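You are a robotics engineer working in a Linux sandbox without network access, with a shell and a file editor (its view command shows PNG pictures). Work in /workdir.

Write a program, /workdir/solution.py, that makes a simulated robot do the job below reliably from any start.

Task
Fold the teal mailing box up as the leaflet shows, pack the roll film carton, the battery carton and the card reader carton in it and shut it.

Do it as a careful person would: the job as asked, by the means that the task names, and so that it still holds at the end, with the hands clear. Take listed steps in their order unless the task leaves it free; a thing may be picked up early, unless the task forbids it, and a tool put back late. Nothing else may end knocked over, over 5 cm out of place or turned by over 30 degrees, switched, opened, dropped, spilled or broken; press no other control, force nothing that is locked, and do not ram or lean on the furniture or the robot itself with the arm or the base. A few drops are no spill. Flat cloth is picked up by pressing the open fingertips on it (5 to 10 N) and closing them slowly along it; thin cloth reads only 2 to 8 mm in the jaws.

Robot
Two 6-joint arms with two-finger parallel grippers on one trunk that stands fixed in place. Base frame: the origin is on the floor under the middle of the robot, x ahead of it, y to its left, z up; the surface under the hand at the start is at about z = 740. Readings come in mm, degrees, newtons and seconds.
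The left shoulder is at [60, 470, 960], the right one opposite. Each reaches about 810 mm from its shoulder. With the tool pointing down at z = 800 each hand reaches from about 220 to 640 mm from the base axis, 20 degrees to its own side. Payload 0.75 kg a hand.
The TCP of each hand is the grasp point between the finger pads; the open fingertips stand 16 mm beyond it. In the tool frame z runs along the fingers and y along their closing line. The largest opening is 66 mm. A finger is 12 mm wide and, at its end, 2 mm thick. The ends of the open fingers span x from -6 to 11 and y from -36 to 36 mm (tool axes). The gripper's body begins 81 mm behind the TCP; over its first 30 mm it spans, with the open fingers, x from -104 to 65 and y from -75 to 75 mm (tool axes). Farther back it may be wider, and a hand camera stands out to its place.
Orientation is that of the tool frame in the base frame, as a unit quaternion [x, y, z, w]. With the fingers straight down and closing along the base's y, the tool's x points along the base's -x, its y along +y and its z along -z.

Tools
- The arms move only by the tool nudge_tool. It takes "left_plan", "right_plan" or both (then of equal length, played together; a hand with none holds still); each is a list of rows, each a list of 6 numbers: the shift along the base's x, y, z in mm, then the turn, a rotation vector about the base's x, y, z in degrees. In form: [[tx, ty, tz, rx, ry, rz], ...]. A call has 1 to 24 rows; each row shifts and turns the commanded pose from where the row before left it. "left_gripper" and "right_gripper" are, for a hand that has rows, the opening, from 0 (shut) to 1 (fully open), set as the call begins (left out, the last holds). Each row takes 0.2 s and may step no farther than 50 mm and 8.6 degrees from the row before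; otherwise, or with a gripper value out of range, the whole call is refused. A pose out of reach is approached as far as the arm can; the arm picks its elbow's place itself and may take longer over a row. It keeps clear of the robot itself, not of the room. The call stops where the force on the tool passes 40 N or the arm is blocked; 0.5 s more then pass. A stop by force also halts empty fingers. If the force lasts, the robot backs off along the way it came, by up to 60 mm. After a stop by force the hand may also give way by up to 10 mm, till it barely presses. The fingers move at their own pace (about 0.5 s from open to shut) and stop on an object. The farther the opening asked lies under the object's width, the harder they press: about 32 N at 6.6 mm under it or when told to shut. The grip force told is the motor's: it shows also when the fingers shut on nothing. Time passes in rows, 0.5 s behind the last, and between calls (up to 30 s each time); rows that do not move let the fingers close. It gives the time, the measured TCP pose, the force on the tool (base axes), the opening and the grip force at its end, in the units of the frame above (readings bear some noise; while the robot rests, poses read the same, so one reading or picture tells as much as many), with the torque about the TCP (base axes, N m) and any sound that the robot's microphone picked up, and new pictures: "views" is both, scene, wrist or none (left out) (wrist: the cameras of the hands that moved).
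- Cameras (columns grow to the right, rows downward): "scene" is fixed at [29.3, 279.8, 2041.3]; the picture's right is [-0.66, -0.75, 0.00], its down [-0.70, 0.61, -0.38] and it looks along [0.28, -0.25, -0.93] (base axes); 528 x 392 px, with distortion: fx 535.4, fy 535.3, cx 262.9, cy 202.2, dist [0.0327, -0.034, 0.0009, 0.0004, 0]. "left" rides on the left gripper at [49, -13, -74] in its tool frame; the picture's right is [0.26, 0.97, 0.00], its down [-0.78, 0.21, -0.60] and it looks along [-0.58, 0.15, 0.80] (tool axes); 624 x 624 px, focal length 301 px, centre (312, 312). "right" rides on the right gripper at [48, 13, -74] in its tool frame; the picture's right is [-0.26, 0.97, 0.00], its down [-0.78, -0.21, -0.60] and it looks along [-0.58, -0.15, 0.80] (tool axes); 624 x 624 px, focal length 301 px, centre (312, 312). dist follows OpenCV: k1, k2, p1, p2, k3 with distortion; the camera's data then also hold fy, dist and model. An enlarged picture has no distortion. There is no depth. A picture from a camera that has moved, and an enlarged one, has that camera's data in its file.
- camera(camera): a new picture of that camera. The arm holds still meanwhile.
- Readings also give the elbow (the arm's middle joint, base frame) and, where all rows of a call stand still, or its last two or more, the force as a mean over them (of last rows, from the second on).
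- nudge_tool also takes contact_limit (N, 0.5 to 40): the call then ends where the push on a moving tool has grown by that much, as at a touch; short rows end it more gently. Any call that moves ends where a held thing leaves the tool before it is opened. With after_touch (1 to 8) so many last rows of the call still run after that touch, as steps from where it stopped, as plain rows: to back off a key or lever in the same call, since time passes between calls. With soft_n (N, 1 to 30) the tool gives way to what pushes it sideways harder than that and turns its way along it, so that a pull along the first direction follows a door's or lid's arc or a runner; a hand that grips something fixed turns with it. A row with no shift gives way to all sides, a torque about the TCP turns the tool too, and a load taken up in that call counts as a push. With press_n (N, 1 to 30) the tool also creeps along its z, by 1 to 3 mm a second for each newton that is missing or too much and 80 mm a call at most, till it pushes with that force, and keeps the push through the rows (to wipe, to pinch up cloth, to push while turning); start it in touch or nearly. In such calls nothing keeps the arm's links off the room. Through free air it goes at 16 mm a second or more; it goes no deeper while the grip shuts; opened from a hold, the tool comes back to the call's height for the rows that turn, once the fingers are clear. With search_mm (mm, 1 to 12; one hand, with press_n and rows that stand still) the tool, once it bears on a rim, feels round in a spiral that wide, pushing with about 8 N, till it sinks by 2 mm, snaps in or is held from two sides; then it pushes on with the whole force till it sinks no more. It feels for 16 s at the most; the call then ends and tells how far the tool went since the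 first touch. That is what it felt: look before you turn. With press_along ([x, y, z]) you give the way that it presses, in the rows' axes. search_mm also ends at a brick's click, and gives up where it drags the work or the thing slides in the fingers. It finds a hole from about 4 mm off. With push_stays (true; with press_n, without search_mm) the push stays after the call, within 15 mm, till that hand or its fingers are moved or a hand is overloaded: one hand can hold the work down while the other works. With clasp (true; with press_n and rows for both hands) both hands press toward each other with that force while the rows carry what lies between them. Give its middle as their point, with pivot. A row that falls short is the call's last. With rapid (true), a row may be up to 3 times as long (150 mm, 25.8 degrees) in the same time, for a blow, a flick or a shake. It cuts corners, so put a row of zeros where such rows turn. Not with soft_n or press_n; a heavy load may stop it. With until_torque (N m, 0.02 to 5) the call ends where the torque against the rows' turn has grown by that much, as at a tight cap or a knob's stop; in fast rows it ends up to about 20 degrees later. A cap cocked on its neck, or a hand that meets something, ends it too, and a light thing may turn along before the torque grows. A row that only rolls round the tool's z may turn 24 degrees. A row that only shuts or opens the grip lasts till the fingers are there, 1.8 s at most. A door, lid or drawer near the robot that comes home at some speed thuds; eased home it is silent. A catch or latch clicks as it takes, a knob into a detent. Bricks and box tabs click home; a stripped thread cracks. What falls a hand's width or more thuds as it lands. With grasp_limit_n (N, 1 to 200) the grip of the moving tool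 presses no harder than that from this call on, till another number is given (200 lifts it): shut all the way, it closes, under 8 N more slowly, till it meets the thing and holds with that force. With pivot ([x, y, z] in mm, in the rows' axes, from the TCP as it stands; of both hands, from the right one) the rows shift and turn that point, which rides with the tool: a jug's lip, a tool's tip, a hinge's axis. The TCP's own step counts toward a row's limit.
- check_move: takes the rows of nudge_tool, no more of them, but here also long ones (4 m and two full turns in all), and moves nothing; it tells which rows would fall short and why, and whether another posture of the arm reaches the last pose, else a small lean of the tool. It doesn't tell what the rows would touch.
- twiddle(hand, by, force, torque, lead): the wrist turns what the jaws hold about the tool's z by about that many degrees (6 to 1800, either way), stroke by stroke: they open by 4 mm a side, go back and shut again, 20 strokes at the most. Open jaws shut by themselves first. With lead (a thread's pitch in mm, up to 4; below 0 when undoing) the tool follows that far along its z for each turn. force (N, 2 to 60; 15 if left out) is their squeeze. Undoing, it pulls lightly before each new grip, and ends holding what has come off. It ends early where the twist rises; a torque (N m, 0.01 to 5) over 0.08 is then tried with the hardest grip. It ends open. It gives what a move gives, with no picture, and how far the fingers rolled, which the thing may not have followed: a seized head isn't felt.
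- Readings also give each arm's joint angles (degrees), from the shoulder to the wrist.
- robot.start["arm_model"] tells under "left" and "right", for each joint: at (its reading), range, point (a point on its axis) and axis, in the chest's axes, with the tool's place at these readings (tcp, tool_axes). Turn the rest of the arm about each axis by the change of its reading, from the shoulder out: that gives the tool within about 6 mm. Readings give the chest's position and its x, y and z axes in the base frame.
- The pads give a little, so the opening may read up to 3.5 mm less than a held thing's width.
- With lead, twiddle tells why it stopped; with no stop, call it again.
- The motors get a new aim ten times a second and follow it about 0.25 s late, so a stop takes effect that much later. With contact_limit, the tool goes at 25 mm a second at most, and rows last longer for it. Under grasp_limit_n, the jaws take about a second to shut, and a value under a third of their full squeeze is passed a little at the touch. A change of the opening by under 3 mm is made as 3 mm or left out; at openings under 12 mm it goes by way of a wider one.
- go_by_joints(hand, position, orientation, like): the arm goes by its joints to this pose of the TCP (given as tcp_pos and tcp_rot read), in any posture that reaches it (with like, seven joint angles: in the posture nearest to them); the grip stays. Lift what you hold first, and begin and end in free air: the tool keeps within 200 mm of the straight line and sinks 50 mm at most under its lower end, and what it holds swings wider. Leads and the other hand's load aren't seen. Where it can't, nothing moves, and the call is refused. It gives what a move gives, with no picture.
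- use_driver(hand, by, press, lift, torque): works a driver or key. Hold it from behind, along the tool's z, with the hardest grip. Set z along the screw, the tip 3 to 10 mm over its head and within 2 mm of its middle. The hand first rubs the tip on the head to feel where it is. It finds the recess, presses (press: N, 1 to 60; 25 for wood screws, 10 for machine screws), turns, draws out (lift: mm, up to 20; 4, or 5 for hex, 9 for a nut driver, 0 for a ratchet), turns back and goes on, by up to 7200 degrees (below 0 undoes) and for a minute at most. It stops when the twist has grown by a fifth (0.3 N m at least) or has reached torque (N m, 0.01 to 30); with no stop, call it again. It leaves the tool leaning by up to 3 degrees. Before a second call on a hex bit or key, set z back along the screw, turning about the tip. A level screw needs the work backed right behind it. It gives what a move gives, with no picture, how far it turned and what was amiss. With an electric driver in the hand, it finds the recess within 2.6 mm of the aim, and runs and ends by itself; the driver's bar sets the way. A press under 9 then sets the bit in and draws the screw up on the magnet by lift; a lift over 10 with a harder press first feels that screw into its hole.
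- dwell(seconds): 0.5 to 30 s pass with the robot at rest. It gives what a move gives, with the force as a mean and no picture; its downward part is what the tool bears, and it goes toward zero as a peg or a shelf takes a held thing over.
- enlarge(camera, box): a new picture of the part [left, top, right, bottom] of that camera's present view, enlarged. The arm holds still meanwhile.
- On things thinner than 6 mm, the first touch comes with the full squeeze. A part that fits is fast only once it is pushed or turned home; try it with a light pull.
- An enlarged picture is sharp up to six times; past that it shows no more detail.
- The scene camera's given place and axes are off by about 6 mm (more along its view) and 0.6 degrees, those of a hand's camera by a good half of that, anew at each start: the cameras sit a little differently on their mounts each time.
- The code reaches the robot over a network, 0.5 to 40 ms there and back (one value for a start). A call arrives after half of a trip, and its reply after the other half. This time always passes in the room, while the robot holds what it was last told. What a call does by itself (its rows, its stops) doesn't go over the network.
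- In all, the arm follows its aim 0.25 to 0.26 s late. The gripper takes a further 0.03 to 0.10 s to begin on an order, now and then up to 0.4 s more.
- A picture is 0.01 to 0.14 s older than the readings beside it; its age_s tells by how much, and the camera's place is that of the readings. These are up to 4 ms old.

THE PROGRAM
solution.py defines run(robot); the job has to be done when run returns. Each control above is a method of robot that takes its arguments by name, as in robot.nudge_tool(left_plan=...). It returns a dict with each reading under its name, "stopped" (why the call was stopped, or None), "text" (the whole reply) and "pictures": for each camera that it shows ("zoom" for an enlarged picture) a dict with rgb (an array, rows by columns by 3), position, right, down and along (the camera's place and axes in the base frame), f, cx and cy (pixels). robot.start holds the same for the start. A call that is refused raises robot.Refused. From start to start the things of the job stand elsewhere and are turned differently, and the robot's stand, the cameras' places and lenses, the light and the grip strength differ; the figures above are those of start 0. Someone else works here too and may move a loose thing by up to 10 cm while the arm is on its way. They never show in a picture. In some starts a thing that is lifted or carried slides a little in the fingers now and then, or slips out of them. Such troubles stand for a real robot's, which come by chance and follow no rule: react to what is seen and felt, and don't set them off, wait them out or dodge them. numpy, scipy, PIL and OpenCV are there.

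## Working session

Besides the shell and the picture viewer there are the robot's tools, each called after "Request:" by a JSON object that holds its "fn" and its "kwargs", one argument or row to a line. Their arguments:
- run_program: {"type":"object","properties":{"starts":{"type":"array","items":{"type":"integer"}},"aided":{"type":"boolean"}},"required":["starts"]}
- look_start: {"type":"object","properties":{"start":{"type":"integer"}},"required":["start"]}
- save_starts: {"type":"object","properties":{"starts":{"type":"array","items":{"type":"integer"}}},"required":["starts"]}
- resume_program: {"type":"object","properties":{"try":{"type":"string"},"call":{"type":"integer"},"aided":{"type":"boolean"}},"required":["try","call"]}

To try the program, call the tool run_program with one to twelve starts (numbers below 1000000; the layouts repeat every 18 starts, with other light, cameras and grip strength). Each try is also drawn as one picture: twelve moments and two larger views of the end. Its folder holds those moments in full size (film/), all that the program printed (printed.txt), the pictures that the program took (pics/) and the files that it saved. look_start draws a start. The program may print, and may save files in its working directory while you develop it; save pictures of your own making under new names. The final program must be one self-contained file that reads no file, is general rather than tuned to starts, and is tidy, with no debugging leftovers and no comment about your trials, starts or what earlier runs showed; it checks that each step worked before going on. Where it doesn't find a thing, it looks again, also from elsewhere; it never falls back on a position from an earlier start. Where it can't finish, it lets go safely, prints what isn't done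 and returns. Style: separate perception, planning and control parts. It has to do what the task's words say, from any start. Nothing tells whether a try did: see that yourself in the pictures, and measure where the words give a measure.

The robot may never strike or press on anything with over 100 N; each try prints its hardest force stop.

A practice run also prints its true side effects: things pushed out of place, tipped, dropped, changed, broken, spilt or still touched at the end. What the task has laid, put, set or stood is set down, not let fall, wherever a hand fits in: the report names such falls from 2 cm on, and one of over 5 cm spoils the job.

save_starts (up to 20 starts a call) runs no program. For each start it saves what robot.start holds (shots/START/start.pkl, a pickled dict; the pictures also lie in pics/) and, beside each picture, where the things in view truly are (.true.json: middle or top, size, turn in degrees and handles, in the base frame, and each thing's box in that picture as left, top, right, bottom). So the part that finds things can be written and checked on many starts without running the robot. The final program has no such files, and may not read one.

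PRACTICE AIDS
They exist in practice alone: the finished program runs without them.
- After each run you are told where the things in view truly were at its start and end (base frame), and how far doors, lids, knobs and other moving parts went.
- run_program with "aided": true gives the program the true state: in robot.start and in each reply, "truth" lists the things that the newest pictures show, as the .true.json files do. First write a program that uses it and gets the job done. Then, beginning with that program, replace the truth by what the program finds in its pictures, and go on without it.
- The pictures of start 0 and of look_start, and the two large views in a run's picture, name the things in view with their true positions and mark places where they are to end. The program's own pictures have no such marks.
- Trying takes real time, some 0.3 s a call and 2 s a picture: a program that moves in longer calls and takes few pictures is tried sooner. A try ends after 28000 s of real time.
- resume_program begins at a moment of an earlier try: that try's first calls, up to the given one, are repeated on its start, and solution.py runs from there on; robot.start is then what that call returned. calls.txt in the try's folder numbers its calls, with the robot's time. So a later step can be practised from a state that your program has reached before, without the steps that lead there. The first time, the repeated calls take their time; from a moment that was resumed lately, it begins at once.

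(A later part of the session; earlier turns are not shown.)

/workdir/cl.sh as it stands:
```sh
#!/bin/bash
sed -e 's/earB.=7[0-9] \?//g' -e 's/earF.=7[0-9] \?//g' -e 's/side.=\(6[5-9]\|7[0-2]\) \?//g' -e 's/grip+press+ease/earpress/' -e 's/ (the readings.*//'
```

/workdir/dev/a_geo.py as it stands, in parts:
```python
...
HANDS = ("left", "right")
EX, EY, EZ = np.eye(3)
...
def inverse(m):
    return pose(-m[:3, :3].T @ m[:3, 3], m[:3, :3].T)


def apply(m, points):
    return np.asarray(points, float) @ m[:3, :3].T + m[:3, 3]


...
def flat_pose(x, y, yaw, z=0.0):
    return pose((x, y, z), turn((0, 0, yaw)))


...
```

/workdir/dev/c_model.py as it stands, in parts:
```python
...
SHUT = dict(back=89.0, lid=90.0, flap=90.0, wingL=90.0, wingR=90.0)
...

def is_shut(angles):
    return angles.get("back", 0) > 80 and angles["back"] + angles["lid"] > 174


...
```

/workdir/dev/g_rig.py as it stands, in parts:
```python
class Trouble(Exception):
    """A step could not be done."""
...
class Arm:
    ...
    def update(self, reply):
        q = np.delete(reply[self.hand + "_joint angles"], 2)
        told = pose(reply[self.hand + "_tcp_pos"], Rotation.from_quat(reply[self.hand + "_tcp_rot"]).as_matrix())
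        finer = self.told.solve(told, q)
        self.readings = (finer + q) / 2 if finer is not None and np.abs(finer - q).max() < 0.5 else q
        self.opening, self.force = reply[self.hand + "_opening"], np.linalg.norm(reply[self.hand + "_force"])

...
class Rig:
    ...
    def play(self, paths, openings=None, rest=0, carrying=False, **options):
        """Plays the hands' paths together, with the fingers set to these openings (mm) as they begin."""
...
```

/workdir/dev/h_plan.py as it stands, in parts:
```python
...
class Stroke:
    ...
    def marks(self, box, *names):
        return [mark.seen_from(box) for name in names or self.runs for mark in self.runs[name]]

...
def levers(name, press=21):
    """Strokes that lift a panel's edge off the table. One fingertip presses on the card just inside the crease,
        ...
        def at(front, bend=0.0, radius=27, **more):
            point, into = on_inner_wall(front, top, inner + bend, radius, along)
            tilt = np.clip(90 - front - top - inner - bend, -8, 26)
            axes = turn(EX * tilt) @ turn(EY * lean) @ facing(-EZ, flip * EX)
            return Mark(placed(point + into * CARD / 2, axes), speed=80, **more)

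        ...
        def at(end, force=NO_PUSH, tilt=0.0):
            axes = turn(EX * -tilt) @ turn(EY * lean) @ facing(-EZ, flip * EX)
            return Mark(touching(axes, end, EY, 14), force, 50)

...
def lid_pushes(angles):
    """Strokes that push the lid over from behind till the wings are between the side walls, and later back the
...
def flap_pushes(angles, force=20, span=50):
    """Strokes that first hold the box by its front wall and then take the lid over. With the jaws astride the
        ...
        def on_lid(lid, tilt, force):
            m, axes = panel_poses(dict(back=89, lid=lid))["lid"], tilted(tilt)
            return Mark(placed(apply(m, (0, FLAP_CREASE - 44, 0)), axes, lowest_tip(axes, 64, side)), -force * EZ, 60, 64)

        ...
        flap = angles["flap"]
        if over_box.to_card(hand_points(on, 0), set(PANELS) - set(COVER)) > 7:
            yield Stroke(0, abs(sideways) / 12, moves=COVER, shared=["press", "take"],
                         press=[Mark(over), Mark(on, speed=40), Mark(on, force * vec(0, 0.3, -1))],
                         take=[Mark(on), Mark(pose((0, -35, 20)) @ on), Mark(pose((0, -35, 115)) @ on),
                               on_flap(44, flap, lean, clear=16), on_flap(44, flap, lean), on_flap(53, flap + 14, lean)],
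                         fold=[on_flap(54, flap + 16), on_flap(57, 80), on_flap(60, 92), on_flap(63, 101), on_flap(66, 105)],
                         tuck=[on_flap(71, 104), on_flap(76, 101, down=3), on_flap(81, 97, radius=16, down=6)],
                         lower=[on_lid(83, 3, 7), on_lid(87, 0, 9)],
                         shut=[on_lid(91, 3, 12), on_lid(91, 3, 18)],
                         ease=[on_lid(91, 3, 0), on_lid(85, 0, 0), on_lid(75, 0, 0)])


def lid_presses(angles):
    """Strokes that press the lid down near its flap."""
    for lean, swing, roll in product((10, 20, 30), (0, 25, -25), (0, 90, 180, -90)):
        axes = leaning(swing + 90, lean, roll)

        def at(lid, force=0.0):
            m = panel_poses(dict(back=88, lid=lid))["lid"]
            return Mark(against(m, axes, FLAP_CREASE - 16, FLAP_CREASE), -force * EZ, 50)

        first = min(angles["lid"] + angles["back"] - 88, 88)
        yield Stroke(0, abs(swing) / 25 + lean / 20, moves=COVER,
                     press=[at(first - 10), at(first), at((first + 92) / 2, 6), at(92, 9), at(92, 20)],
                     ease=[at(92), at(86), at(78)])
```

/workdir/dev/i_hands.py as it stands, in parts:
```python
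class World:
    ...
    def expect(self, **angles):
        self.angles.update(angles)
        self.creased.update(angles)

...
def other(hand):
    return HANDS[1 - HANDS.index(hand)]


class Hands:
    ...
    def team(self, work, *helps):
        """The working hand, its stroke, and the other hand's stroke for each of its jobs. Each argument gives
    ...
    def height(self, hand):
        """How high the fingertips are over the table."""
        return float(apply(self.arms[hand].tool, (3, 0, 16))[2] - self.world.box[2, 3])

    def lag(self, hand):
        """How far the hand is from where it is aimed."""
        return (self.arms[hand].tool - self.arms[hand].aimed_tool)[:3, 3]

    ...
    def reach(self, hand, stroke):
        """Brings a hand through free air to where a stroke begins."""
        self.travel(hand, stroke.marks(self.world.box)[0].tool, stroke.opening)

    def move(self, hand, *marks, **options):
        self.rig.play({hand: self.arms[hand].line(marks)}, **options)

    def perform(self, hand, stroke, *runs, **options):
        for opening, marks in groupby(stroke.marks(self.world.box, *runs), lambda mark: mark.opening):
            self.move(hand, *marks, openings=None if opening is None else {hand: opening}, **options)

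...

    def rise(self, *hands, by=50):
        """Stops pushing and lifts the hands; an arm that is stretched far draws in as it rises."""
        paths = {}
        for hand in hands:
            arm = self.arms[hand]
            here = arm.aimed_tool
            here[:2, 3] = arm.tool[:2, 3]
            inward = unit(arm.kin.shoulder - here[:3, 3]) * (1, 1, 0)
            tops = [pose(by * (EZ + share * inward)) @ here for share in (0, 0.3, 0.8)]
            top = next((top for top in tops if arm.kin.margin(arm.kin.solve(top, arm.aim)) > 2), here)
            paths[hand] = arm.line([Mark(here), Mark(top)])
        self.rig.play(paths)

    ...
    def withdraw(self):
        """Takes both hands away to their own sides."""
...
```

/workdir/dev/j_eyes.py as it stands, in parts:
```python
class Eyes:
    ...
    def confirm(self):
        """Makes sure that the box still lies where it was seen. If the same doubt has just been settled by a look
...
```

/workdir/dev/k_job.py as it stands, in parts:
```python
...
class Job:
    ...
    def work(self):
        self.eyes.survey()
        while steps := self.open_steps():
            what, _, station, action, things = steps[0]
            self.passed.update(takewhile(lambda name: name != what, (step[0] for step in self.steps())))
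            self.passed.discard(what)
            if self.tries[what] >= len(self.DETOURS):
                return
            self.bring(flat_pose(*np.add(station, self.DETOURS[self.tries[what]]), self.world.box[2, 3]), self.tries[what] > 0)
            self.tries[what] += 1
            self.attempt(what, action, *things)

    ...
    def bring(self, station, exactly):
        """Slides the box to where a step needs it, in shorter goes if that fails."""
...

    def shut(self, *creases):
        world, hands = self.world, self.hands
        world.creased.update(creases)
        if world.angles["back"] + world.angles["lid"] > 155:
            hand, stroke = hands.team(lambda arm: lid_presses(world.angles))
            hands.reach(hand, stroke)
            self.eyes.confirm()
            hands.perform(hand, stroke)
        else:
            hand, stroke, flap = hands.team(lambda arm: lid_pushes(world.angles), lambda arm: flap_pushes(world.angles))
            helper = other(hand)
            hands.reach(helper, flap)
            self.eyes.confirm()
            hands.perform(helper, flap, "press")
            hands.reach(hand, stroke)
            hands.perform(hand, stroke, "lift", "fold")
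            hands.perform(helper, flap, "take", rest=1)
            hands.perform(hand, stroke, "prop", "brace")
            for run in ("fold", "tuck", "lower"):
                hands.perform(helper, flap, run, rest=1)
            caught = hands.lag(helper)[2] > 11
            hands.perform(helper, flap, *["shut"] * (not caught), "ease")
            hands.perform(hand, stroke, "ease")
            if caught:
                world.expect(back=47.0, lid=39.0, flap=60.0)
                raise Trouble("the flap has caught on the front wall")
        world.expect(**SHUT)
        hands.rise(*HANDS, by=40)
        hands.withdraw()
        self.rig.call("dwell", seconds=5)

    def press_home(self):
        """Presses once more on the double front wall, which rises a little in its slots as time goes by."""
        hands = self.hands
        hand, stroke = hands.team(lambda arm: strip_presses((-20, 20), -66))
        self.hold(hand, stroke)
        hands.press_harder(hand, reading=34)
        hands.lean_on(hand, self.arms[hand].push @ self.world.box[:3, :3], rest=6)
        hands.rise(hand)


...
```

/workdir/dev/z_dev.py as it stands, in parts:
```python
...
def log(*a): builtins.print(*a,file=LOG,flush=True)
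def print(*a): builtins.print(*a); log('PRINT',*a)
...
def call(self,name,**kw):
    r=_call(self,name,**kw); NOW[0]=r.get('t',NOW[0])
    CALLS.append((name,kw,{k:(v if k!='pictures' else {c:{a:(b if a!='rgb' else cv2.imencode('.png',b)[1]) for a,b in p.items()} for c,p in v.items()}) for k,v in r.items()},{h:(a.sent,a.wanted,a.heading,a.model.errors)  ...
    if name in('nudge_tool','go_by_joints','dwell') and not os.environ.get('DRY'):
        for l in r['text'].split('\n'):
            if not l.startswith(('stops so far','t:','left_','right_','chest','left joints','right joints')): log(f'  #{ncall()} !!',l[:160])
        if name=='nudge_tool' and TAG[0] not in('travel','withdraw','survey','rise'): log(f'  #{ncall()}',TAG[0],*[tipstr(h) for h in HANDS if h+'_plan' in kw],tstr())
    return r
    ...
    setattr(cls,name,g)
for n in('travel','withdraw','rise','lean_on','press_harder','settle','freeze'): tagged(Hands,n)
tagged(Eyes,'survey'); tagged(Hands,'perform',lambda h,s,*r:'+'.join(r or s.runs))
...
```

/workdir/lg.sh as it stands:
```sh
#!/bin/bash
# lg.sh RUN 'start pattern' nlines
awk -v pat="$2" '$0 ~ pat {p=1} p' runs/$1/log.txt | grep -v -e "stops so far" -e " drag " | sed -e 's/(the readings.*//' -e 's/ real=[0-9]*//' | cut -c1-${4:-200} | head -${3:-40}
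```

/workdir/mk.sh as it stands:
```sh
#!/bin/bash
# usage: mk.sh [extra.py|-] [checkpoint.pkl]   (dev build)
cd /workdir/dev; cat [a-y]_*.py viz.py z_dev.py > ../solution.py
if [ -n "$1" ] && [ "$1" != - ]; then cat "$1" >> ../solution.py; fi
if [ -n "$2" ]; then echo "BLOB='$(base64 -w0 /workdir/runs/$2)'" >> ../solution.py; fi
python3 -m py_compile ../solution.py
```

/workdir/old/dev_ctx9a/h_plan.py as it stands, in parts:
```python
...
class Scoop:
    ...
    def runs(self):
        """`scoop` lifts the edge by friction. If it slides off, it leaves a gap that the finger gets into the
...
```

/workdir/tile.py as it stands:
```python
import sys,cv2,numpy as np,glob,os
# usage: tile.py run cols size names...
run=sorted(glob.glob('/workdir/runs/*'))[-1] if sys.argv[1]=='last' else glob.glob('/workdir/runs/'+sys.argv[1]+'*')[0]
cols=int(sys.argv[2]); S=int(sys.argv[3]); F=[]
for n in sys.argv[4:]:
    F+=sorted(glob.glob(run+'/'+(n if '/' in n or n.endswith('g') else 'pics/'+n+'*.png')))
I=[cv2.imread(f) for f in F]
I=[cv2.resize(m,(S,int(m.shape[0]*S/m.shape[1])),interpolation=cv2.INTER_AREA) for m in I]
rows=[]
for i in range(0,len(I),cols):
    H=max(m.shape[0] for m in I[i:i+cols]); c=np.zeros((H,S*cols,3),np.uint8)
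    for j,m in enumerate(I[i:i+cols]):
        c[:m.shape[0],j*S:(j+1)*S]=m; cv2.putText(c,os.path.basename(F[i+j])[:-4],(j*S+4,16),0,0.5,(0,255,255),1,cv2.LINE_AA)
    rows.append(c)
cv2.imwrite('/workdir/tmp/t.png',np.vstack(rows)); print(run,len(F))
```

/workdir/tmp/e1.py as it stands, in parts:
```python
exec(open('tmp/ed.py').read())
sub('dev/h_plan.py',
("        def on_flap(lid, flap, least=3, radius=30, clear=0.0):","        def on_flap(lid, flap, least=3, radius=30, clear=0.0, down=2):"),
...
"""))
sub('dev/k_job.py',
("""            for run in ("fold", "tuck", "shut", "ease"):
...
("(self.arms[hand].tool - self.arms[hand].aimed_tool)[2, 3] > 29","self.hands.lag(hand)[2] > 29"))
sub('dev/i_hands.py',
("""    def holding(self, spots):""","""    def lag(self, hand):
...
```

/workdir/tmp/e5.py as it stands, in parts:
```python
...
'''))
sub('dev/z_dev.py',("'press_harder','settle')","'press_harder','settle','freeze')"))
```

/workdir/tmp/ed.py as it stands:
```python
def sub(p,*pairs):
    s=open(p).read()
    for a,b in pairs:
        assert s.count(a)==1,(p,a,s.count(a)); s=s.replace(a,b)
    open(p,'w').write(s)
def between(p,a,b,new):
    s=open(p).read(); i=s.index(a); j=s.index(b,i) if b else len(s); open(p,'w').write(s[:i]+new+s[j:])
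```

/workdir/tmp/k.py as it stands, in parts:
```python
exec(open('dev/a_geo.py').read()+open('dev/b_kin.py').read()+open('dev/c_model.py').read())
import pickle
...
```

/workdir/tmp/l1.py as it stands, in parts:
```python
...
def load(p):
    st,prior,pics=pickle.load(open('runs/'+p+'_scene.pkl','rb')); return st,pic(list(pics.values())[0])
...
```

```bash
cd /workdir; ./lg.sh 057_start35 'shutting the lid 1' 70 200 | sed -E 's/(inner|top|ear[FB][LR]|side[LR]|wing[LR])=[0-9]+ ?//g' | grep -vE 'worth' | tail -n +12 | head -40
```

```text
  #511 fit 0.88 as 0.02 box [338.5  31.4] -4.3 front=89 back=88 lid=90 flap=90 | T 337 32 -4 back=89 
== #511 t=1146 sliding the box 0 (array([330.,  43.]), 0)
  #514 grip R[1 -65 50] e[1 3 11] F[0 -1 14] o35.5 T 337 33 -4 front=90 lid=95 flap=85 
  #515 grip R[1 -62 50] e[1 6 11] F[-3 -3 14] o20.7 T 337 33 -4 front=90 lid=92 flap=88 
  #516 slide R[1 -56 50] e[6 1 11] F[-2 -8 12] o11.3 T 334 44 -1 front=90 lid=93 flap=88 
  #517 ease R[-4 -58 74] e[1 -1 -2] F[-1 -2 -5] o35.9 T 332 54 -1 front=90 lid=95 flap=85 
  #519 fit 0.92 as 0.02 box [334.3  54.4] -1.0 front=89 back=88 lid=91 flap=90 | T 332 54 -1 back=88 ea
== #519 t=1167 sliding the box 0 (array([330.,  43.]), 0)
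  #522 grip R[2 -65 50] e[2 3 11] F[-0 1 14] o35.5 T 333 56 -1 front=90 lid=95 flap=84 
  #523 grip R[1 -63 50] e[1 5 11] F[-3 -5 11] o19.9 T 333 56 -1 front=90 lid=92 flap=88 
  #524 slide R[-1 -74 50] e[2 5 11] F[7 15 2] o9.8 T 331 51 -1 front=90 lid=92 flap=87 
  #525 ease R[-2 -81 74] e[1 -2 -2] F[-1 -1 -6] o35.9 T 330 56 -1 front=90 lid=94 flap=86 
  #527 fit 0.92 as 0.02 box [331.7  56.1] -1.3 front=89 back=88 lid=92 flap=90 | T 330 56 -1 back=88 ea
== #527 t=1187 sliding the box 0 (array([330.,  43.]), 0)
  #530 grip R[0 -65 50] e[0 3 11] F[-0 2 14] o35.1 T 330 58 -1 front=90 lid=95 flap=84 
  #531 grip R[0 -64 50] e[0 4 11] F[-1 -1 16] o19.5 T 330 56 -1 front=90 lid=92 flap=87 
  #532 slide R[1 -76 49] e[1 5 10] F[7 15 3] o9.4 T 330 51 0 front=90 lid=94 flap=85 
  #533 ease R[0 -83 75] e[0 -2 -1] F[-1 -2 -6] o36.3 T 329 56 -1 front=90 lid=94 flap=85 
  #535 fit 0.92 as 0.02 box [331.7  55.7] -0.5 front=89 back=87 lid=92 flap=90 | T 329 56 -1 back=88 ea
== #535 t=1207 sliding the box 0 (array([330.,  43.]), 0)
  #538 grip R[1 -66 49] e[1 2 11] F[3 3 18] o35.1 T 330 58 -1 front=90 lid=95 flap=84 
  #539 grip R[1 -65 49] e[1 3 11] F[-0 -2 15] o14.8 T 330 57 -1 front=90 lid=92 flap=87 
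  #540 slide R[1 -76 50] e[2 5 11] F[7 14 2] o9.0 T 330 51 0/1 front=90 lid=94 flap=85 
  #541 ease R[-0 -83 75] e[1 -2 -1] F[-0 -2 -5] o35.9 T 329 55 -1 front=90 lid=94 flap=85 
  #543 fit 0.92 as 0.02 box [331.5  55. ] -0.4 front=89 back=87 lid=93 flap=90 | T 329 55 -1 back=88 ea
== #543 t=1228 sliding the box 0 (array([330.,  43.]), 0)
  #546 grip R[1 -66 50] e[1 2 11] F[2 2 14] o35.5 T 330 57 -1 front=90 lid=95 flap=83 
  #547 grip R[1 -63 50] e[1 5 11] F[-1 0 13] o17.9 T 330 57 -1 front=90 lid=92 flap=86 
  #548 slide R[0 -77 50] e[1 3 11] F[6 13 2] o9.0 T 329 49 0 front=90 lid=94 flap=85 
  #549 ease R[-0 -84 74] e[1 -4 -1] F[0 -2 -5] o35.9 T 329 54 -1 front=90 lid=94 flap=85 
  #551 fit 0.91 as 0.02 box [331.   53.1] -0.2 front=89 back=87 lid=93 flap=90 | T 329 54 -1 back=88 ea
== #551 t=1249 pressing the front wall home 1
  #554 press L[-22 -66 59] e[-2 -0 -1] F[3 -9 21] o0.0 T 329 54 -1 front=90 lid=94 flap=84 
  #555 press_harder L[-22 -65 60] e[-2 1 -0] F[2 -1 22] o0.0 T 329 54 -1 front=90 lid=94 flap=84 
  #556 press_harder L[-22 -65 59] e[-2 1 -1] F[6 -13 34] o0.0 T 329 54 -1 front=90 lid=94 flap=84 
  #557 lean_on L[-22 -65 59] e[-2 1 -1] F[5 -11 34] o0.0 T 329 54 -1 front=90 lid=94 flap=84 
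  #560 fit 0.91 as 0.02 box [331.   52.6] -0.0 front=89 back=86 lid=94 flap=90 | T 328 54 0 back=88 ear
PRINT The box is folded, packed and shut.
end real s 1867 t 1266.1 {'lifting the right side wall': 1, 'folding the right side wall': 1, 'lifting the left side wall': 1, 'folding the left side wall': 1, 'folding the left front ear': 1, 'foldin
```

```bash
cd /workdir; cat > tmp/ends.py <<'EOF'
import sys,glob,pickle,os
SHORT={'left side':'sL','right side':'sR','left front ear':'eFL','right front ear':'eFR','left back ear':'eBL','right back ear':'eBR','front wall':'front','wall top':'top','inner wall':'inner','back wall':'back','lid':'lid','lid flap':'flap','left lid wing':'wL','right lid wing':'wR'}
for run in sorted(sum((glob.glob('/workdir/runs/'+g) for g in sys.argv[1:]),[])):
    print(os.path.basename(run), os.listdir(run) if len(sys.argv)>5 else '')
EOF
ls runs/057_start21; for s in 19 21 22 28 30 34 35; do echo "-- $s"; tac runs/057_start$s/log.txt | awk '/shutting the lid/{exit} {print}' | tac | grep -E ' (shut R|ease [RL]|press [LR]|lean_on [LR])\[? ?' | tail -6 | sed -E 's/(inner|top|ear[FB][LR]|side[LR]|wing[LR])=[0-9]+ ?//g' | cut -c1-110; done
```

```text
calls.txt
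ck
film
film.png
fits
log.pkl
log.txt
pics
printed.txt
solution.py
-- 19
-- 21
-- 22
-- 28
-- 30
-- 34
-- 35
```

```bash
cd /workdir; cat > tmp/ends.py <<'EOF'
import sys,glob,pickle,os
SHORT={'left side':'sL','right side':'sR','front wall':'front','wall top':'top','inner wall':'inner','back wall':'back','lid':'lid','lid flap':'flap','left lid wing':'wL','right lid wing':'wR'}
for run in sorted(sum((glob.glob('/workdir/runs/'+g) for g in sys.argv[1:]),[])):
    C=pickle.load(open(run+'/log.pkl','rb')); known={}; dw=None
    for i,c in enumerate(C):
        for t in c[2].get('truth',[]):
            n=t['name'].replace('teal mailing box','').strip()
            if n in SHORT: known[SHORT[n]]=(round(t['now'],1),i)
    print(os.path.basename(run),len(C),{k:v for k,v in known.items() if k in('back','lid','flap','top','inner','front')})
EOF
python3 tmp/ends.py '057*'; tail -5 runs/057_start21/printed.txt; tail -3 runs/057_start21/calls.txt | cut -c1-200
```

```text
057_start18 684 {'inner': (97.4, 678), 'top': (81.8, 683), 'front': (89.5, 678), 'flap': (57.5, 678), 'back': (49.3, 678), 'lid': (38.6, 678)}
057_start19 610 {'flap': (83.3, 606), 'lid': (95.0, 606), 'inner': (91.7, 606), 'top': (88.8, 606), 'back': (88.0, 599), 'front': (89.5, 606)}
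057_start21 495 {'flap': (85.6, 492), 'inner': (90.6, 492), 'top': (89.8, 492), 'lid': (92.8, 492), 'front': (89.5, 492), 'back': (87.6, 494)}
057_start22 520 {'flap': (84.9, 517), 'lid': (93.7, 517), 'inner': (91.7, 517), 'top': (88.7, 517), 'front': (89.5, 517), 'back': (88.9, 519)}
057_start28 536 {'flap': (86.0, 533), 'lid': (92.4, 533), 'back': (87.6, 535), 'front': (89.5, 533), 'top': (90.3, 533), 'inner': (90.2, 533)}
057_start30 531 {'flap': (83.9, 527), 'inner': (91.7, 527), 'lid': (94.5, 527), 'top': (88.8, 527), 'back': (88.7, 520), 'front': (89.5, 527)}
057_start34 534 {'inner': (92.0, 531), 'flap': (86.9, 531), 'top': (88.3, 531), 'front': (89.5, 531), 'lid': (91.7, 531), 'back': (87.6, 533)}
057_start35 560 {'flap': (84.3, 557), 'inner': (90.2, 557), 'top': (90.3, 557), 'lid': (94.1, 557), 'front': (89.5, 557), 'back': (87.7, 559)}
The box is folded, packed and shut.
493 1093.3 s nudge_tool
494 1098.2 s nudge_tool
495 1098.2 s enlarge
```

Request:
{"fn": "resume_program", "kwargs": {
  "try": "057_start18",
  "call": 513,
  "aided": true
}}

```text
start 18: the program ran to its end; ended at 1233 s after 31 calls; force stops 1, the hardest at 40 N; side effects: none; picture: runs/058_start18/film.png
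truly, at the start (base frame, mm): teal mailing box middle [409.0, 68.0, 741.0], turned -37.0 degrees; roll film carton middle [421.0, -374.0, 762.0], turned 12.0 degrees; teal mailing box inside top [410.0, 70.0, 743.0], turned -37.0 degrees; battery carton middle [411.0, -289.0, 759.0], turned 3.0 degrees; card reader carton middle [394.0, -206.0, 758.0], turned 11.0 degrees; mail order work board middle [408.0, -290.0, 744.0], turned 8.0 degrees; teal mailing box left side middle [318.0, 136.0, 741.0], turned to -0.0 degrees (shut 90.0, open 0.0); white plug middle [550.0, -380.0, 745.0], turned -90.0 degrees; teal mailing box front wall middle [351.0, -11.0, 741.0], turned to -0.0 degrees (shut 90.0, open 0.0); teal mailing box left front ear middle [260.0, 57.0, 741.0], turned to -0.0 degrees (shut 90.0, open 0.0); green plug middle [547.0, -414.0, 746.0], turned -90.0 degrees; teal mailing box wall top middle [333.0, -35.0, 741.0], turned to -0.0 degrees (shut 90.0, open 0.0); yellow plug middle [539.0, -451.0, 747.0], turned -90.0 degrees; teal mailing box back wall middle [468.0, 147.0, 741.0], turned to -0.0 degrees (shut 90.0, open 0.0); teal mailing box inner wall middle [315.0, -58.0, 741.0], turned to -0.0 degrees (shut 90.0, open 0.0); teal mailing box left back ear middle [377.0, 214.0, 741.0], turned to 0.0 degrees (shut 90.0, open 0.0)
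truly, at the end (base frame, mm): teal mailing box middle [334.0, 32.0, 741.0], turned 0.0 degrees; blue plug middle [550.0, 560.0, 746.0], turned -90.0 degrees; red plug middle [550.0, 600.0, 746.0], turned -90.0 degrees; mail order work board middle [409.0, -289.0, 744.0], turned 8.0 degrees; yellow plug middle [539.0, -451.0, 747.0], turned -90.0 degrees; green plug middle [547.0, -414.0, 746.0], turned -90.0 degrees; white plug middle [550.0, -380.0, 745.0], turned -90.0 degrees
truly, parts that move: teal mailing box left side turns from 90 (shut) to 0 (open) degrees: -0 at the start, -0 to 141.2 on the way, 89.6 at the end; teal mailing box front wall turns from 90 (shut) to 0 (open) degrees: -0 at the start, -0.1 to 91.7 on the way, 89.5 at the end; teal mailing box left front ear turns from 90 (shut) to 0 (open) degrees: -0 at the start, -11.9 to 139.5 on the way, 89.6 at the end; teal mailing box wall top turns from 90 (shut) to 0 (open) degrees: -0 at the start, -0 to 91.2 on the way, 88.6 at the end; teal mailing box back wall turns from 90 (shut) to 0 (open) degrees: -0 at the start, -1.1 to 90.5 on the way, 88.4 at the end; teal mailing box inner wall turns from 90 (shut) to 0 (open) degrees: -0 at the start, -0 to 120.8 on the way, 91.8 at the end; teal mailing box left back ear turns from 90 (shut) to 0 (open) degrees: 0 at the start, -11.9 to 172 on the way, 89.5 at the end; teal mailing box right front ear turns from 90 (shut) to 0 (open) degrees: -0 at the start, -11.6 to 140.7 on the way, 89.6 at the end
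The box is folded, packed and shut.
```

```bash
cd /workdir; cat runs/058_start18/log.txt | ./cl.sh | sed -E 's/(ear[FB][LR]|side[LR]|wing[LR])=[0-9]+ ?//g' | cut -c1-170 | grep -v worth; python3 tmp/ends.py '058*'
```

```text
== #513 t=0 real=1667 shutting the lid 1
  #516 press R[-5 -67 58] e[-5 1 0] F[-2 -3 19] o0.0 T 333 40 0 back=19 front=90 inner=96 top=84
  #518 lift+fold L[1 -1 129] e[1 2 -1] F[-4 8 3] o0.0 T 333 41 0 front=90 inner=96 lid=45 flap=50 top=84
  #519 take R[-2 -104 172] e[-2 -1 -1] F[-2 -0 -7] o0.0 T 333 39 0 back=90 front=90 inner=96 lid=46 flap=50 top=84
  #520 take R[-2 -43 144] e[-2 -1 2] F[2 2 4] o50.1 T 333 39 0 back=90 front=90 inner=96 lid=53 flap=60 top=84
  #521 prop+brace L[2 77 46] e[2 -2 2] F[1 -2 -4] o0.0 T 333 39 0 back=90 front=90 inner=96 lid=54 flap=61 top=84
  #522 fold R[-2 -30 86] e[-2 -0 -1] F[8 13 -1] o50.7 T 333 39 0 back=90 front=90 inner=96 lid=66 flap=109 top=84
  #523 tuck R[-2 -38 64] e[-2 -2 -2] F[-8 -17 3] o50.7 T 333 39 0 back=90 front=90 inner=96 lid=83 flap=95 top=84
  #524 lower R[-3 -49 58] e[-3 -1 -5] F[-8 -12 2] o63.9 T 333 34 0 back=90 front=90 inner=96 lid=89 flap=91 top=84
  #525 shut+ease R[-4 -45 80] e[-4 -0 -1] F[-1 -3 -6] o63.6 T 334 34 0 back=89 front=90 inner=96 lid=94 flap=86 top=84
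  #526 ease L[2 103 64] e[2 -1 -0] F[6 -5 -6] o0.0 T 334 34 0 back=89 front=90 inner=96 lid=94 flap=86 top=84
  #530 astray 0.24
  #530 fit 0.66 as 0.24 box [337.3  34.1] -0.1 front=88 top=92 inner=89 back=91 lid=90 flap=90 | T 334 34 0 
  #530 astray 0.24
  #532 astray 0.20
  #532 fit 0.67 as 0.20 box [337.2  34. ] -0.1 front=88 top=92 inner=89 back=99 lid=95 flap=90 | T 334 34 0 
  #532 astray 0.20
  #534 fit 0.86 as 0.04 box [331.1  34. ] -0.1 front=89 top=92 inner=89 back=88 lid=91 flap=90 | T 334 34 0 back=89 front=90 inner=96 lid=94 flap=86 top=84
== #534 t=1215 real=1766 pressing the front wall home 1
  #537 press L[-20 -63 57] e[-0 3 -3] F[-4 11 16] o0.0 T 334 34 0 back=89 front=90 inner=96 lid=94 flap=85 top=85
  #538 press_harder L[-20 -63 57] e[0 3 -3] F[-3 10 22] o0.0 T 334 34 0 back=89 front=90 inner=94 lid=94 flap=84 top=86
  #539 press_harder L[-20 -63 56] e[-0 3 -4] F[-4 13 27] o0.0 T 334 34 0 back=89 front=90 inner=92 lid=94 flap=84 top=88
  #540 lean_on L[-20 -63 57] e[-0 3 -3] F[-3 10 29] o0.0 T 334 34 0 back=88 front=90 inner=92 lid=94 flap=84 top=89
  #544 fit 0.71 as 0.04 box [332.6  31.4] 0.1 front=89 top=93 inner=89 back=88 lid=90 flap=90 | T 334 32 0 
PRINT The box is folded, packed and shut.
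end real s 1797 t 1233.2 {'shutting the lid': 1, 'pressing the front wall home': 1}
058_start18 31 {'top': (88.6, 27), 'front': (89.5, 27), 'inner': (91.8, 27), 'back': (88.4, 27), 'lid': (94.3, 27), 'flap': (84.2, 27)}
```

```bash
cd /workdir; python3 tile.py 058_start18 2 560 fits/530.jpg fits/532.jpg fits/534.jpg fits/544.jpg
```

```text
/workdir/runs/058_start18 4
```

View /workdir/tmp/t.png

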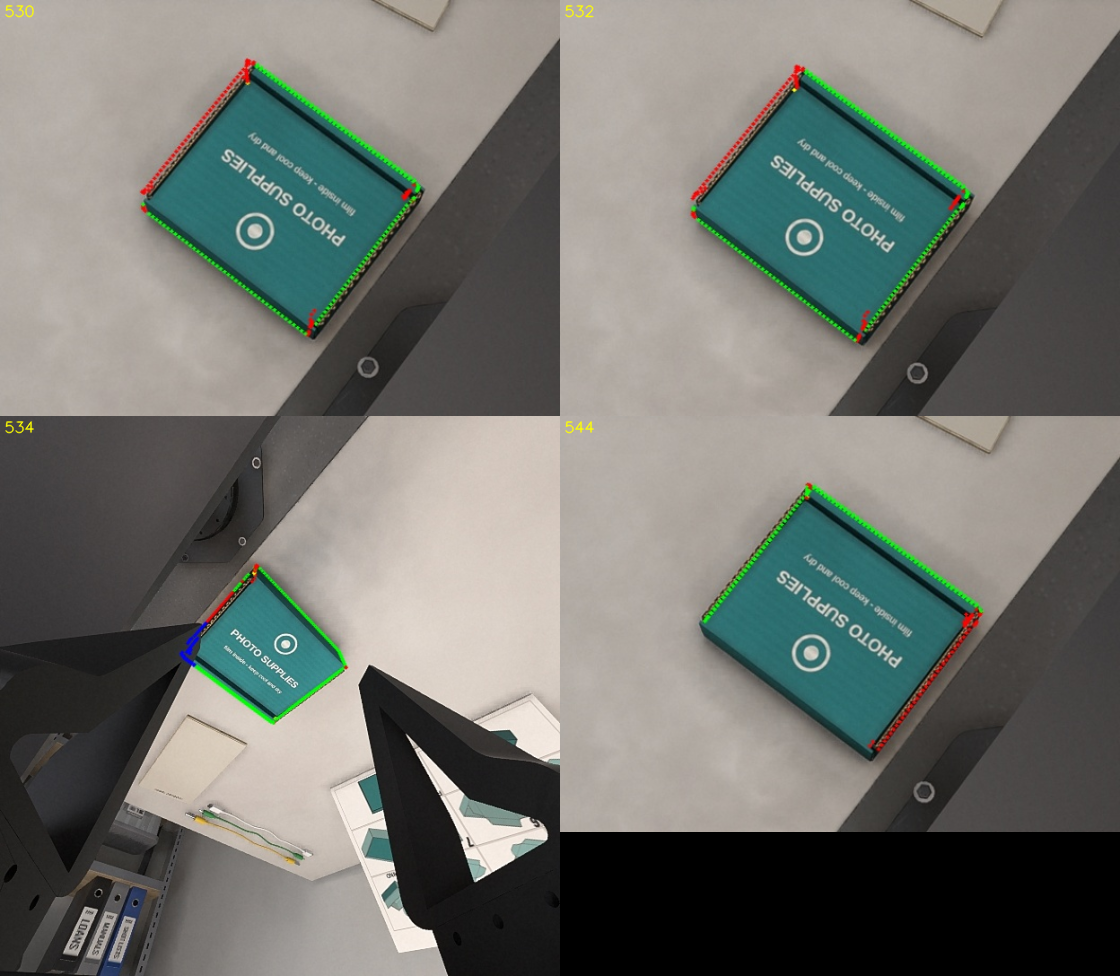

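```bash
cd /workdir; cat > tmp/e2.py <<'EOF'
exec(open('tmp/ed.py').read())
sub('dev/h_plan.py',
("""                         lower=[on_lid(83, 3, 7), on_lid(87, 0, 9)],
                         shut=[on_lid(91, 3, 12), on_lid(91, 3, 18)],
                         ease=[on_lid(91, 3, 0), on_lid(85, 0, 0), on_lid(75, 0, 0)])""",
"""                         shut=[on_lid(83, 3, 7), on_lid(87, 0, 6), on_lid(90, 0, 4)],
                         ease=[on_lid(88, 0, 0), on_lid(75, 0, 0)])"""),
("press=[at(first - 10), at(first), at((first + 92) / 2, 6), at(92, 9), at(92, 20)],\n                     ease=[at(92), at(86), at(78)])",
 "press=[at(first - 10), at(first), at((first + 91) / 2, 4), at(91, 4)], ease=[at(89), at(78)])"))
between('dev/k_job.py','    def shut(self, *creases):','    def press_home','''    def shut(self, *creases):
        world, hands = self.world, self.hands
        world.creased.update(creases)
        if is_tucked(world.angles):
            hand, stroke = hands.team(lambda arm: lid_presses(world.angles))
            hands.reach(hand, stroke)
            self.eyes.confirm()
            hands.perform(hand, stroke, "press", rest=1)
            hands.sink(hand)
            hands.perform(hand, stroke, "ease")
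        else:
            self.tuck()
        world.expect(**SHUT)
        hands.rise(*HANDS, by=40)
        hands.withdraw()
        self.rig.call("dwell", seconds=5)

    def tuck(self):
        """One hand tips the lid over. The other takes it from there, tucks the flap in and lays the lid level."""
        world, hands = self.world, self.hands
        helper, push, stroke = hands.team(lambda arm: lid_pushes(world.angles), lambda arm: flap_pushes(world.angles))
        hand = other(helper)
        hands.reach(hand, stroke)
        self.eyes.confirm()
        hands.perform(hand, stroke, "press")
        hands.reach(helper, push)
        hands.perform(helper, push, "lift", "fold")
        hands.perform(hand, stroke, "take", rest=1)
        hands.perform(helper, push, "prop", "brace")
        for run in ("fold", "tuck", "shut"):
            hands.perform(hand, stroke, run, rest=1)
        caught = hands.height(hand) > 73
        if not caught:
            hands.sink(hand)
        hands.perform(hand, stroke, "ease")
        hands.perform(helper, push, "ease")
        if caught:
            world.expect(back=47.0, lid=39.0, flap=60.0)
            raise Trouble("the flap has caught on the front wall")

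''')
sub('dev/k_job.py',
("""            self.bring(flat_pose(*np.add(station, self.DETOURS[self.tries[what]]), self.world.box[2, 3]), self.tries[what] > 0)
""","""            if not is_tucked(self.world.angles):
                station = np.add(station, self.DETOURS[self.tries[what]])
                self.bring(flat_pose(*station, self.world.box[2, 3]), self.tries[what] > 0)
"""))
sub('dev/c_model.py',
("""def is_shut(angles):""","""def is_tucked(angles):
    \"\"\"Whether the lid is so far down that its flap is in the box.\"\"\"
    return angles.get("back", 0) > 70 and angles["back"] + angles["lid"] > 160


def is_shut(angles):"""))
sub('dev/i_hands.py',
("""    def rise(self, *hands, by=50):""","""    def sink(self, hand):
        \"\"\"Presses harder, little by little, till the hand is down where it is aimed.\"\"\"
        for _ in range(7):
            if self.lag(hand)[2] < 1:
                return
            self.rig.play({hand: [(self.arms[hand].aim, self.arms[hand].push - min(1 + 0.6 * self.lag(hand)[2], 3) * EZ)]}, rest=1)

    def rise(self, *hands, by=50):"""))
sub('dev/z_dev.py',("'settle','freeze')","'settle','freeze','sink')"))
EOF
python3 tmp/e2.py; ./mk.sh - 057_start18/ck/513.pkl
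```

```text
(no output)
```

Request:
{"fn": "resume_program", "kwargs": {
  "try": "057_start18",
  "call": 513,
  "aided": true
}}

```text
start 18: the program ran to its end; ended at 1235 s after 31 calls; force stops 0; side effects: none; picture: runs/059_start18/film.png
truly, at the start (base frame, mm): teal mailing box middle [409.0, 68.0, 741.0], turned -37.0 degrees; roll film carton middle [421.0, -374.0, 762.0], turned 12.0 degrees; teal mailing box inside top [410.0, 70.0, 743.0], turned -37.0 degrees; battery carton middle [411.0, -289.0, 759.0], turned 3.0 degrees; card reader carton middle [394.0, -206.0, 758.0], turned 11.0 degrees; mail order work board middle [408.0, -290.0, 744.0], turned 8.0 degrees; teal mailing box left side middle [318.0, 136.0, 741.0], turned to -0.0 degrees (shut 90.0, open 0.0); white plug middle [550.0, -380.0, 745.0], turned -90.0 degrees; teal mailing box front wall middle [351.0, -11.0, 741.0], turned to -0.0 degrees (shut 90.0, open 0.0); teal mailing box left front ear middle [260.0, 57.0, 741.0], turned to -0.0 degrees (shut 90.0, open 0.0); green plug middle [547.0, -414.0, 746.0], turned -90.0 degrees; teal mailing box wall top middle [333.0, -35.0, 741.0], turned to -0.0 degrees (shut 90.0, open 0.0); yellow plug middle [539.0, -451.0, 747.0], turned -90.0 degrees; teal mailing box back wall middle [468.0, 147.0, 741.0], turned to -0.0 degrees (shut 90.0, open 0.0); teal mailing box inner wall middle [315.0, -58.0, 741.0], turned to -0.0 degrees (shut 90.0, open 0.0); teal mailing box left back ear middle [377.0, 214.0, 741.0], turned to 0.0 degrees (shut 90.0, open 0.0)
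truly, at the end (base frame, mm): teal mailing box middle [334.0, 32.0, 741.0], turned 0.0 degrees; blue plug middle [550.0, 560.0, 746.0], turned -90.0 degrees; red plug middle [550.0, 600.0, 746.0], turned -90.0 degrees; mail order work board middle [409.0, -289.0, 744.0], turned 8.0 degrees; yellow plug middle [539.0, -451.0, 747.0], turned -90.0 degrees; green plug middle [547.0, -414.0, 746.0], turned -90.0 degrees; white plug middle [550.0, -380.0, 745.0], turned -90.0 degrees
truly, parts that move: teal mailing box left side turns from 90 (shut) to 0 (open) degrees: -0 at the start, -0 to 89.4 on the way, 89.4 at the end; teal mailing box front wall turns from 90 (shut) to 0 (open) degrees: -0 at the start, -0 to 90.4 on the way, 89.5 at the end; teal mailing box left front ear turns from 90 (shut) to 0 (open) degrees: -0 at the start, -0 to 90.5 on the way, 89.6 at the end; teal mailing box wall top turns from 90 (shut) to 0 (open) degrees: -0 at the start, -0 to 88.8 on the way, 88.8 at the end; teal mailing box back wall turns from 90 (shut) to 0 (open) degrees: -0 at the start, -0 to 90.5 on the way, 87.8 at the end; teal mailing box inner wall turns from 90 (shut) to 0 (open) degrees: -0 at the start, -0 to 95.6 on the way, 91.6 at the end; teal mailing box left back ear turns from 90 (shut) to 0 (open) degrees: 0 at the start, 0 to 92.3 on the way, 89.5 at the end; teal mailing box lid flap turns from 90 (shut) to 0 (open) degrees: 49.5 at the start, 49.5 to 108.9 on the way, 85.7 at the end
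The box is folded, packed and shut.
```

```bash
cd /workdir; cat runs/059_start18/log.txt | ./cl.sh | sed -E 's/(ear[FB][LR]|side[LR]|wing[LR])=[0-9]+ ?//g' | cut -c1-170 | grep -v worth | tail -n +7; python3 tmp/ends.py '059*'
```

```text
  #522 fold R[-2 -30 86] e[-2 0 -1] F[9 12 -0] o50.7 T 333 39 0 back=90 front=90 inner=96 lid=67 flap=109 top=84
  #523 tuck R[-2 -38 64] e[-2 -2 -2] F[-6 -15 3] o50.4 T 333 39 0 back=90 front=90 inner=96 lid=83 flap=95 top=84
  #524 shut R[-3 -50 55] e[-3 -2 -3] F[-7 -10 3] o64.5 T 333 34 0 back=90 front=90 inner=96 lid=90 flap=90 top=84
  #525 ease R[-2 -44 80] e[-2 1 -1] F[-1 -2 -6] o64.5 T 333 34 0 back=88 front=90 inner=96 lid=92 flap=87 top=84
  #526 ease L[2 103 64] e[2 -1 -1] F[6 -6 -6] o0.0 T 333 34 0 back=88 front=90 inner=96 lid=92 flap=87 top=84
  #530 astray 0.18
  #530 fit 0.66 as 0.18 box [336.9  33.5] -0.1 front=88 top=92 inner=89 back=90 lid=90 flap=90 | T 333 34 0 
  #530 astray 0.18
  #532 fit 0.66 as 0.15 box [336.7  33.4] -0.1 front=88 top=92 inner=89 back=95 lid=90 flap=90 | T 333 34 0 
  #534 fit 0.84 as 0.03 box [331.3  34.1] -0.1 front=89 top=92 inner=89 back=88 lid=92 flap=90 | T 333 34 0 back=88 front=90 inner=96 lid=92 flap=87 top=84
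== #534 t=1215 real=66 pressing the front wall home 1
  #537 press L[-21 -64 58] e[-1 2 -2] F[-2 4 18] o0.0 T 333 34 0 back=88 front=90 inner=96 lid=92 flap=86 top=85
  #538 press_harder L[-21 -63 57] e[-1 3 -3] F[-3 7 21] o0.0 T 333 34 0 back=88 front=90 inner=94 lid=93 flap=86 top=86
  #539 press_harder L[-21 -63 57] e[-1 3 -3] F[-4 14 27] o0.0 T 333 34 0 back=88 front=90 inner=92 lid=93 flap=86 top=89
  #540 lean_on L[-21 -63 57] e[-1 3 -3] F[-5 12 28] o0.0 T 333 34 0 back=88 front=90 inner=92 lid=93 flap=86 top=89
  #544 fit 0.75 as 0.03 box [332.5  31.5] 0.2 front=88 top=93 inner=89 back=88 lid=91 flap=90 | T 334 32 0 
PRINT The box is folded, packed and shut.
end real s 86 t 1234.5 {'shutting the lid': 1, 'pressing the front wall home': 1}
059_start18 31 {'top': (88.8, 27), 'front': (89.5, 27), 'inner': (91.6, 27), 'back': (87.8, 27), 'lid': (92.8, 27), 'flap': (85.7, 27)}
```

```bash
cd /workdir; grep -E '^==' runs/057_start19/log.txt | grep -m1 'right wing'; cat > tmp/xlev.py <<'EOF'

def main(job):
    hands=job.hands; name='wingR'; w=job.world
    hand, stroke = hands.team(lambda arm: levers(name))
    t=stroke.runs['press'][1].tool; log('axes',t[:3,:3].T.round(2).tolist(),stroke.cost)
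    hands.reach(hand, stroke)
    def tips():
        a=job.arms[hand]; m=inverse(w.box)@a.tool
        log('     tips',*[apply(m,(x,s*a.opening/2,16)) for s in(-1,1) for x in(-2,8.5)])
    hands.perform(hand, stroke, "press"); tips()
    hands.perform(hand, stroke, "pinch", grasp_limit_n=9); tips()
    for mark in stroke.marks(w.box,'lift'):
        hands.move(hand,mark,grasp_limit_n=16); tips()
    hands.perform(hand, stroke, "back", grasp_limit_n=200)
    hands.rise(hand)
EOF
./mk.sh /workdir/tmp/xlev.py 057_start19/ck/288.pkl; ls runs/057_start19/ck | tr '\n' ' ' | cut -c1-300
```

```text
== #288 t=657 real=980 lifting the right wing 1
020.pkl 033.pkl 042.pkl 053.pkl 066.pkl 076.pkl 085.pkl 096.pkl 109.pkl 121.pkl 131.pkl 143.pkl 154.pkl 165.pkl 177.pkl 187.pkl 199.pkl 210.pkl 222.pkl 278.pkl 288.pkl 297.pkl 305.pkl 314.pkl 322.pkl 331.pkl 339.pkl 348.pkl 358.pkl 366.pkl 375.pkl 386.pkl 394.pkl 403.pkl 411.pkl 422.pkl 433.pkl 441.
```

Request:
{"fn": "resume_program", "kwargs": {
  "try": "057_start19",
  "call": 288,
  "aided": true
}}

```text
start 19: the program ran to its end; ended at 676 s after 12 calls; force stops 0; side effects: none; picture: runs/060_start19/film.png
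truly, at the start (base frame, mm): teal mailing box middle [360.0, 111.0, 741.0], turned -12.0 degrees; roll film carton middle [604.0, -172.0, 762.0], turned 100.0 degrees; teal mailing box inside top [361.0, 112.0, 743.0], turned -12.0 degrees; battery carton middle [519.0, -177.0, 759.0], turned 91.0 degrees; card reader carton middle [435.0, -190.0, 758.0], turned 99.0 degrees; teal mailing box left side middle [250.0, 135.0, 741.0], turned to -0.0 degrees (shut 90.0, open 0.0); teal mailing box front wall middle [340.0, 15.0, 741.0], turned to -0.0 degrees (shut 90.0, open 0.0); teal mailing box back wall middle [381.0, 207.0, 741.0], turned to -0.0 degrees (shut 90.0, open 0.0); teal mailing box left front ear middle [229.0, 39.0, 741.0], turned to -0.0 degrees (shut 90.0, open 0.0); teal mailing box left back ear middle [271.0, 230.0, 741.0], turned to 0.0 degrees (shut 90.0, open 0.0); teal mailing box wall top middle [333.0, -14.0, 741.0], turned to -0.0 degrees (shut 90.0, open 0.0); teal mailing box right side middle [471.0, 87.0, 741.0], turned to -0.0 degrees (shut 90.0, open 0.0); teal mailing box inner wall middle [327.0, -43.0, 741.0], turned to 0.0 degrees (shut 90.0, open 0.0); teal mailing box right front ear middle [450.0, -8.0, 741.0], turned to -0.0 degrees (shut 90.0, open 0.0); teal mailing box right back ear middle [492.0, 182.0, 741.0], turned to 0.0 degrees (shut 90.0, open 0.0); teal mailing box lid middle [401.0, 298.0, 741.0], turned to 0.0 degrees (shut 90.0, open 0.0)
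truly, at the end (base frame, mm): teal mailing box middle [324.0, 52.0, 742.0], turned 10.0 degrees; roll film carton middle [604.0, -172.0, 762.0], turned 100.0 degrees; teal mailing box inside top [323.0, 54.0, 743.0], turned 10.0 degrees; battery carton middle [519.0, -177.0, 759.0], turned 91.0 degrees; card reader carton middle [435.0, -190.0, 758.0], turned 99.0 degrees; teal mailing box right lid wing middle [390.0, 262.0, 742.0], turned to 0.2 degrees (shut 90.0, open 0.0); teal mailing box right back ear middle [368.0, 139.0, 768.0], turned to 71.9 degrees (shut 90.0, open 0.0); teal mailing box lid middle [290.0, 241.0, 741.0], turned to -0.0 degrees (shut 90.0, open 0.0); teal mailing box lid flap middle [275.0, 328.0, 742.0], turned to 0.2 degrees (shut 90.0, open 0.0); teal mailing box back wall middle [306.0, 149.0, 742.0], turned to -0.0 degrees (shut 90.0, open 0.0); teal mailing box right side middle [409.0, 68.0, 768.0], turned to 89.2 degrees (shut 90.0, open 0.0); teal mailing box left back ear middle [252.0, 117.0, 768.0], turned to 73.7 degrees (shut 90.0, open 0.0); teal mailing box left lid wing middle [189.0, 226.0, 742.0], turned to 0.6 degrees (shut 90.0, open 0.0); teal mailing box right front ear middle [392.0, -5.0, 768.0], turned to 89.6 degrees (shut 90.0, open 0.0); teal mailing box left side middle [238.0, 37.0, 768.0], turned to 89.2 degrees (shut 90.0, open 0.0); teal mailing box wall top middle [336.0, -15.0, 795.0], turned to 86.3 degrees (shut 90.0, open 0.0)
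truly, parts that move: teal mailing box left side turns from 90 (shut) to 0 (open) degrees: -0 at the start, -0 to 141.4 on the way, 89.2 at the end; teal mailing box front wall turns from 90 (shut) to 0 (open) degrees: -0 at the start, -0.2 to 91 on the way, 89.5 at the end; teal mailing box back wall turns from 90 (shut) to 0 (open) degrees: -0 at the start, -1.7 to 0.4 on the way, -0 at the end; teal mailing box left front ear turns from 90 (shut) to 0 (open) degrees: -0 at the start, -12 to 142.3 on the way, 89.6 at the end; teal mailing box left back ear turns from 90 (shut) to 0 (open) degrees: 0 at the start, -12 to 145.9 on the way, 73.7 at the end; teal mailing box wall top turns from 90 (shut) to 0 (open) degrees: -0 at the start, -0 to 89.1 on the way, 86.3 at the end; teal mailing box right side turns from 90 (shut) to 0 (open) degrees: -0 at the start, -0 to 138.8 on the way, 89.2 at the end; teal mailing box inner wall turns from 90 (shut) to 0 (open) degrees: 0 at the start, 0 to 120.7 on the way, 92.9 at the end
```

```bash
cd /workdir; cat runs/060_start19/log.txt | sed -E 's/(front|top|inner|ear[FB][LR]|side[LR])=[0-9]+ ?//g' | cut -c1-170 | grep -v worth
```

```text
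axes [[0.1, 0.97, 0.2], [0.99, -0.09, -0.05], [-0.03, 0.21, -0.98]] 2.25
  #290 press L[105 198 3] e[-2 1 0] F[-3 5 26] o55.5 T 336 56 10 
     tips [ 76.8 195.5   3.4] [ 77.7 205.7   5.5] [132.1 191.4   0.6] [133.  201.6   2.7]
  #291 pinch L[103 198 3] e[1 -0 0] F[11 -7 8] o49.8 T 335 56 9 
     tips [ 78.  194.7   3.3] [ 78.9 204.9   5.4] [127.6 190.9   0.9] [128.5 201.1   3. ]
  #292  L[96 197 6] e[-4 -1 0] F[11 -7 8] o38.8 T 325 52 10 wingR=7 
     tips [ 76.2 193.1   3.9] [ 76.9 203.4   6.1] [114.9 190.2   5.6] [115.6 200.4   7.8]
  #293  L[96 196 9] e[-2 -1 1] F[11 -7 10] o36.3 T 324 52 10 wingR=11 
     tips [ 78.4 192.9   4.8] [ 78.8 203.1   7. ] [114.1 190.1  10.3] [114.6 200.4  12.5]
  #294  L[89 198 7] e[-9 -0 -5] F[5 -6 1] o9.9 T 325 53 9 
     tips [ 83.9 193.2   4.2] [ 83.9 203.5   6.5] [ 93.3 192.5   7.2] [ 93.4 202.7   9.5]
  #295  L[86 200 5] e[-9 3 -10] F[1 -2 10] o0.0 T 325 54 9 
     tips [ 85.9 195.5   3.9] [ 85.5 205.7   6.2] [ 85.9 195.5   3.9] [ 85.5 205.7   6.2]
  #296  L[82 201 5] e[-10 3 -13] F[4 -3 5] o0.0 T 325 53 9 
     tips [ 82.8 196.2   4.3] [ 82.2 206.4   6.6] [ 82.8 196.2   4.3] [ 82.2 206.4   6.6]
  #297  L[78 202 6] e[-11 5 -15] F[2 -3 2] o0.0 T 324 53 10 
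     tips [ 78.4 197.5   4.9] [ 77.4 207.7   7.2] [ 78.4 197.5   4.9] [ 77.4 207.7   7.2]
  #298  L[88 199 18] e[-3 1 -1] F[-3 3 -5] o0.0 T 324 54 10 
     tips [ 88.  193.8  16.8] [ 87.2 204.   19.1] [ 88.  193.8  16.8] [ 87.2 204.   19.1]
  #299 back L[104 197 25] e[-2 0 0] F[-6 7 3] o56.4 T 324 52 10 
end real s 965 t 676.1 {}
```

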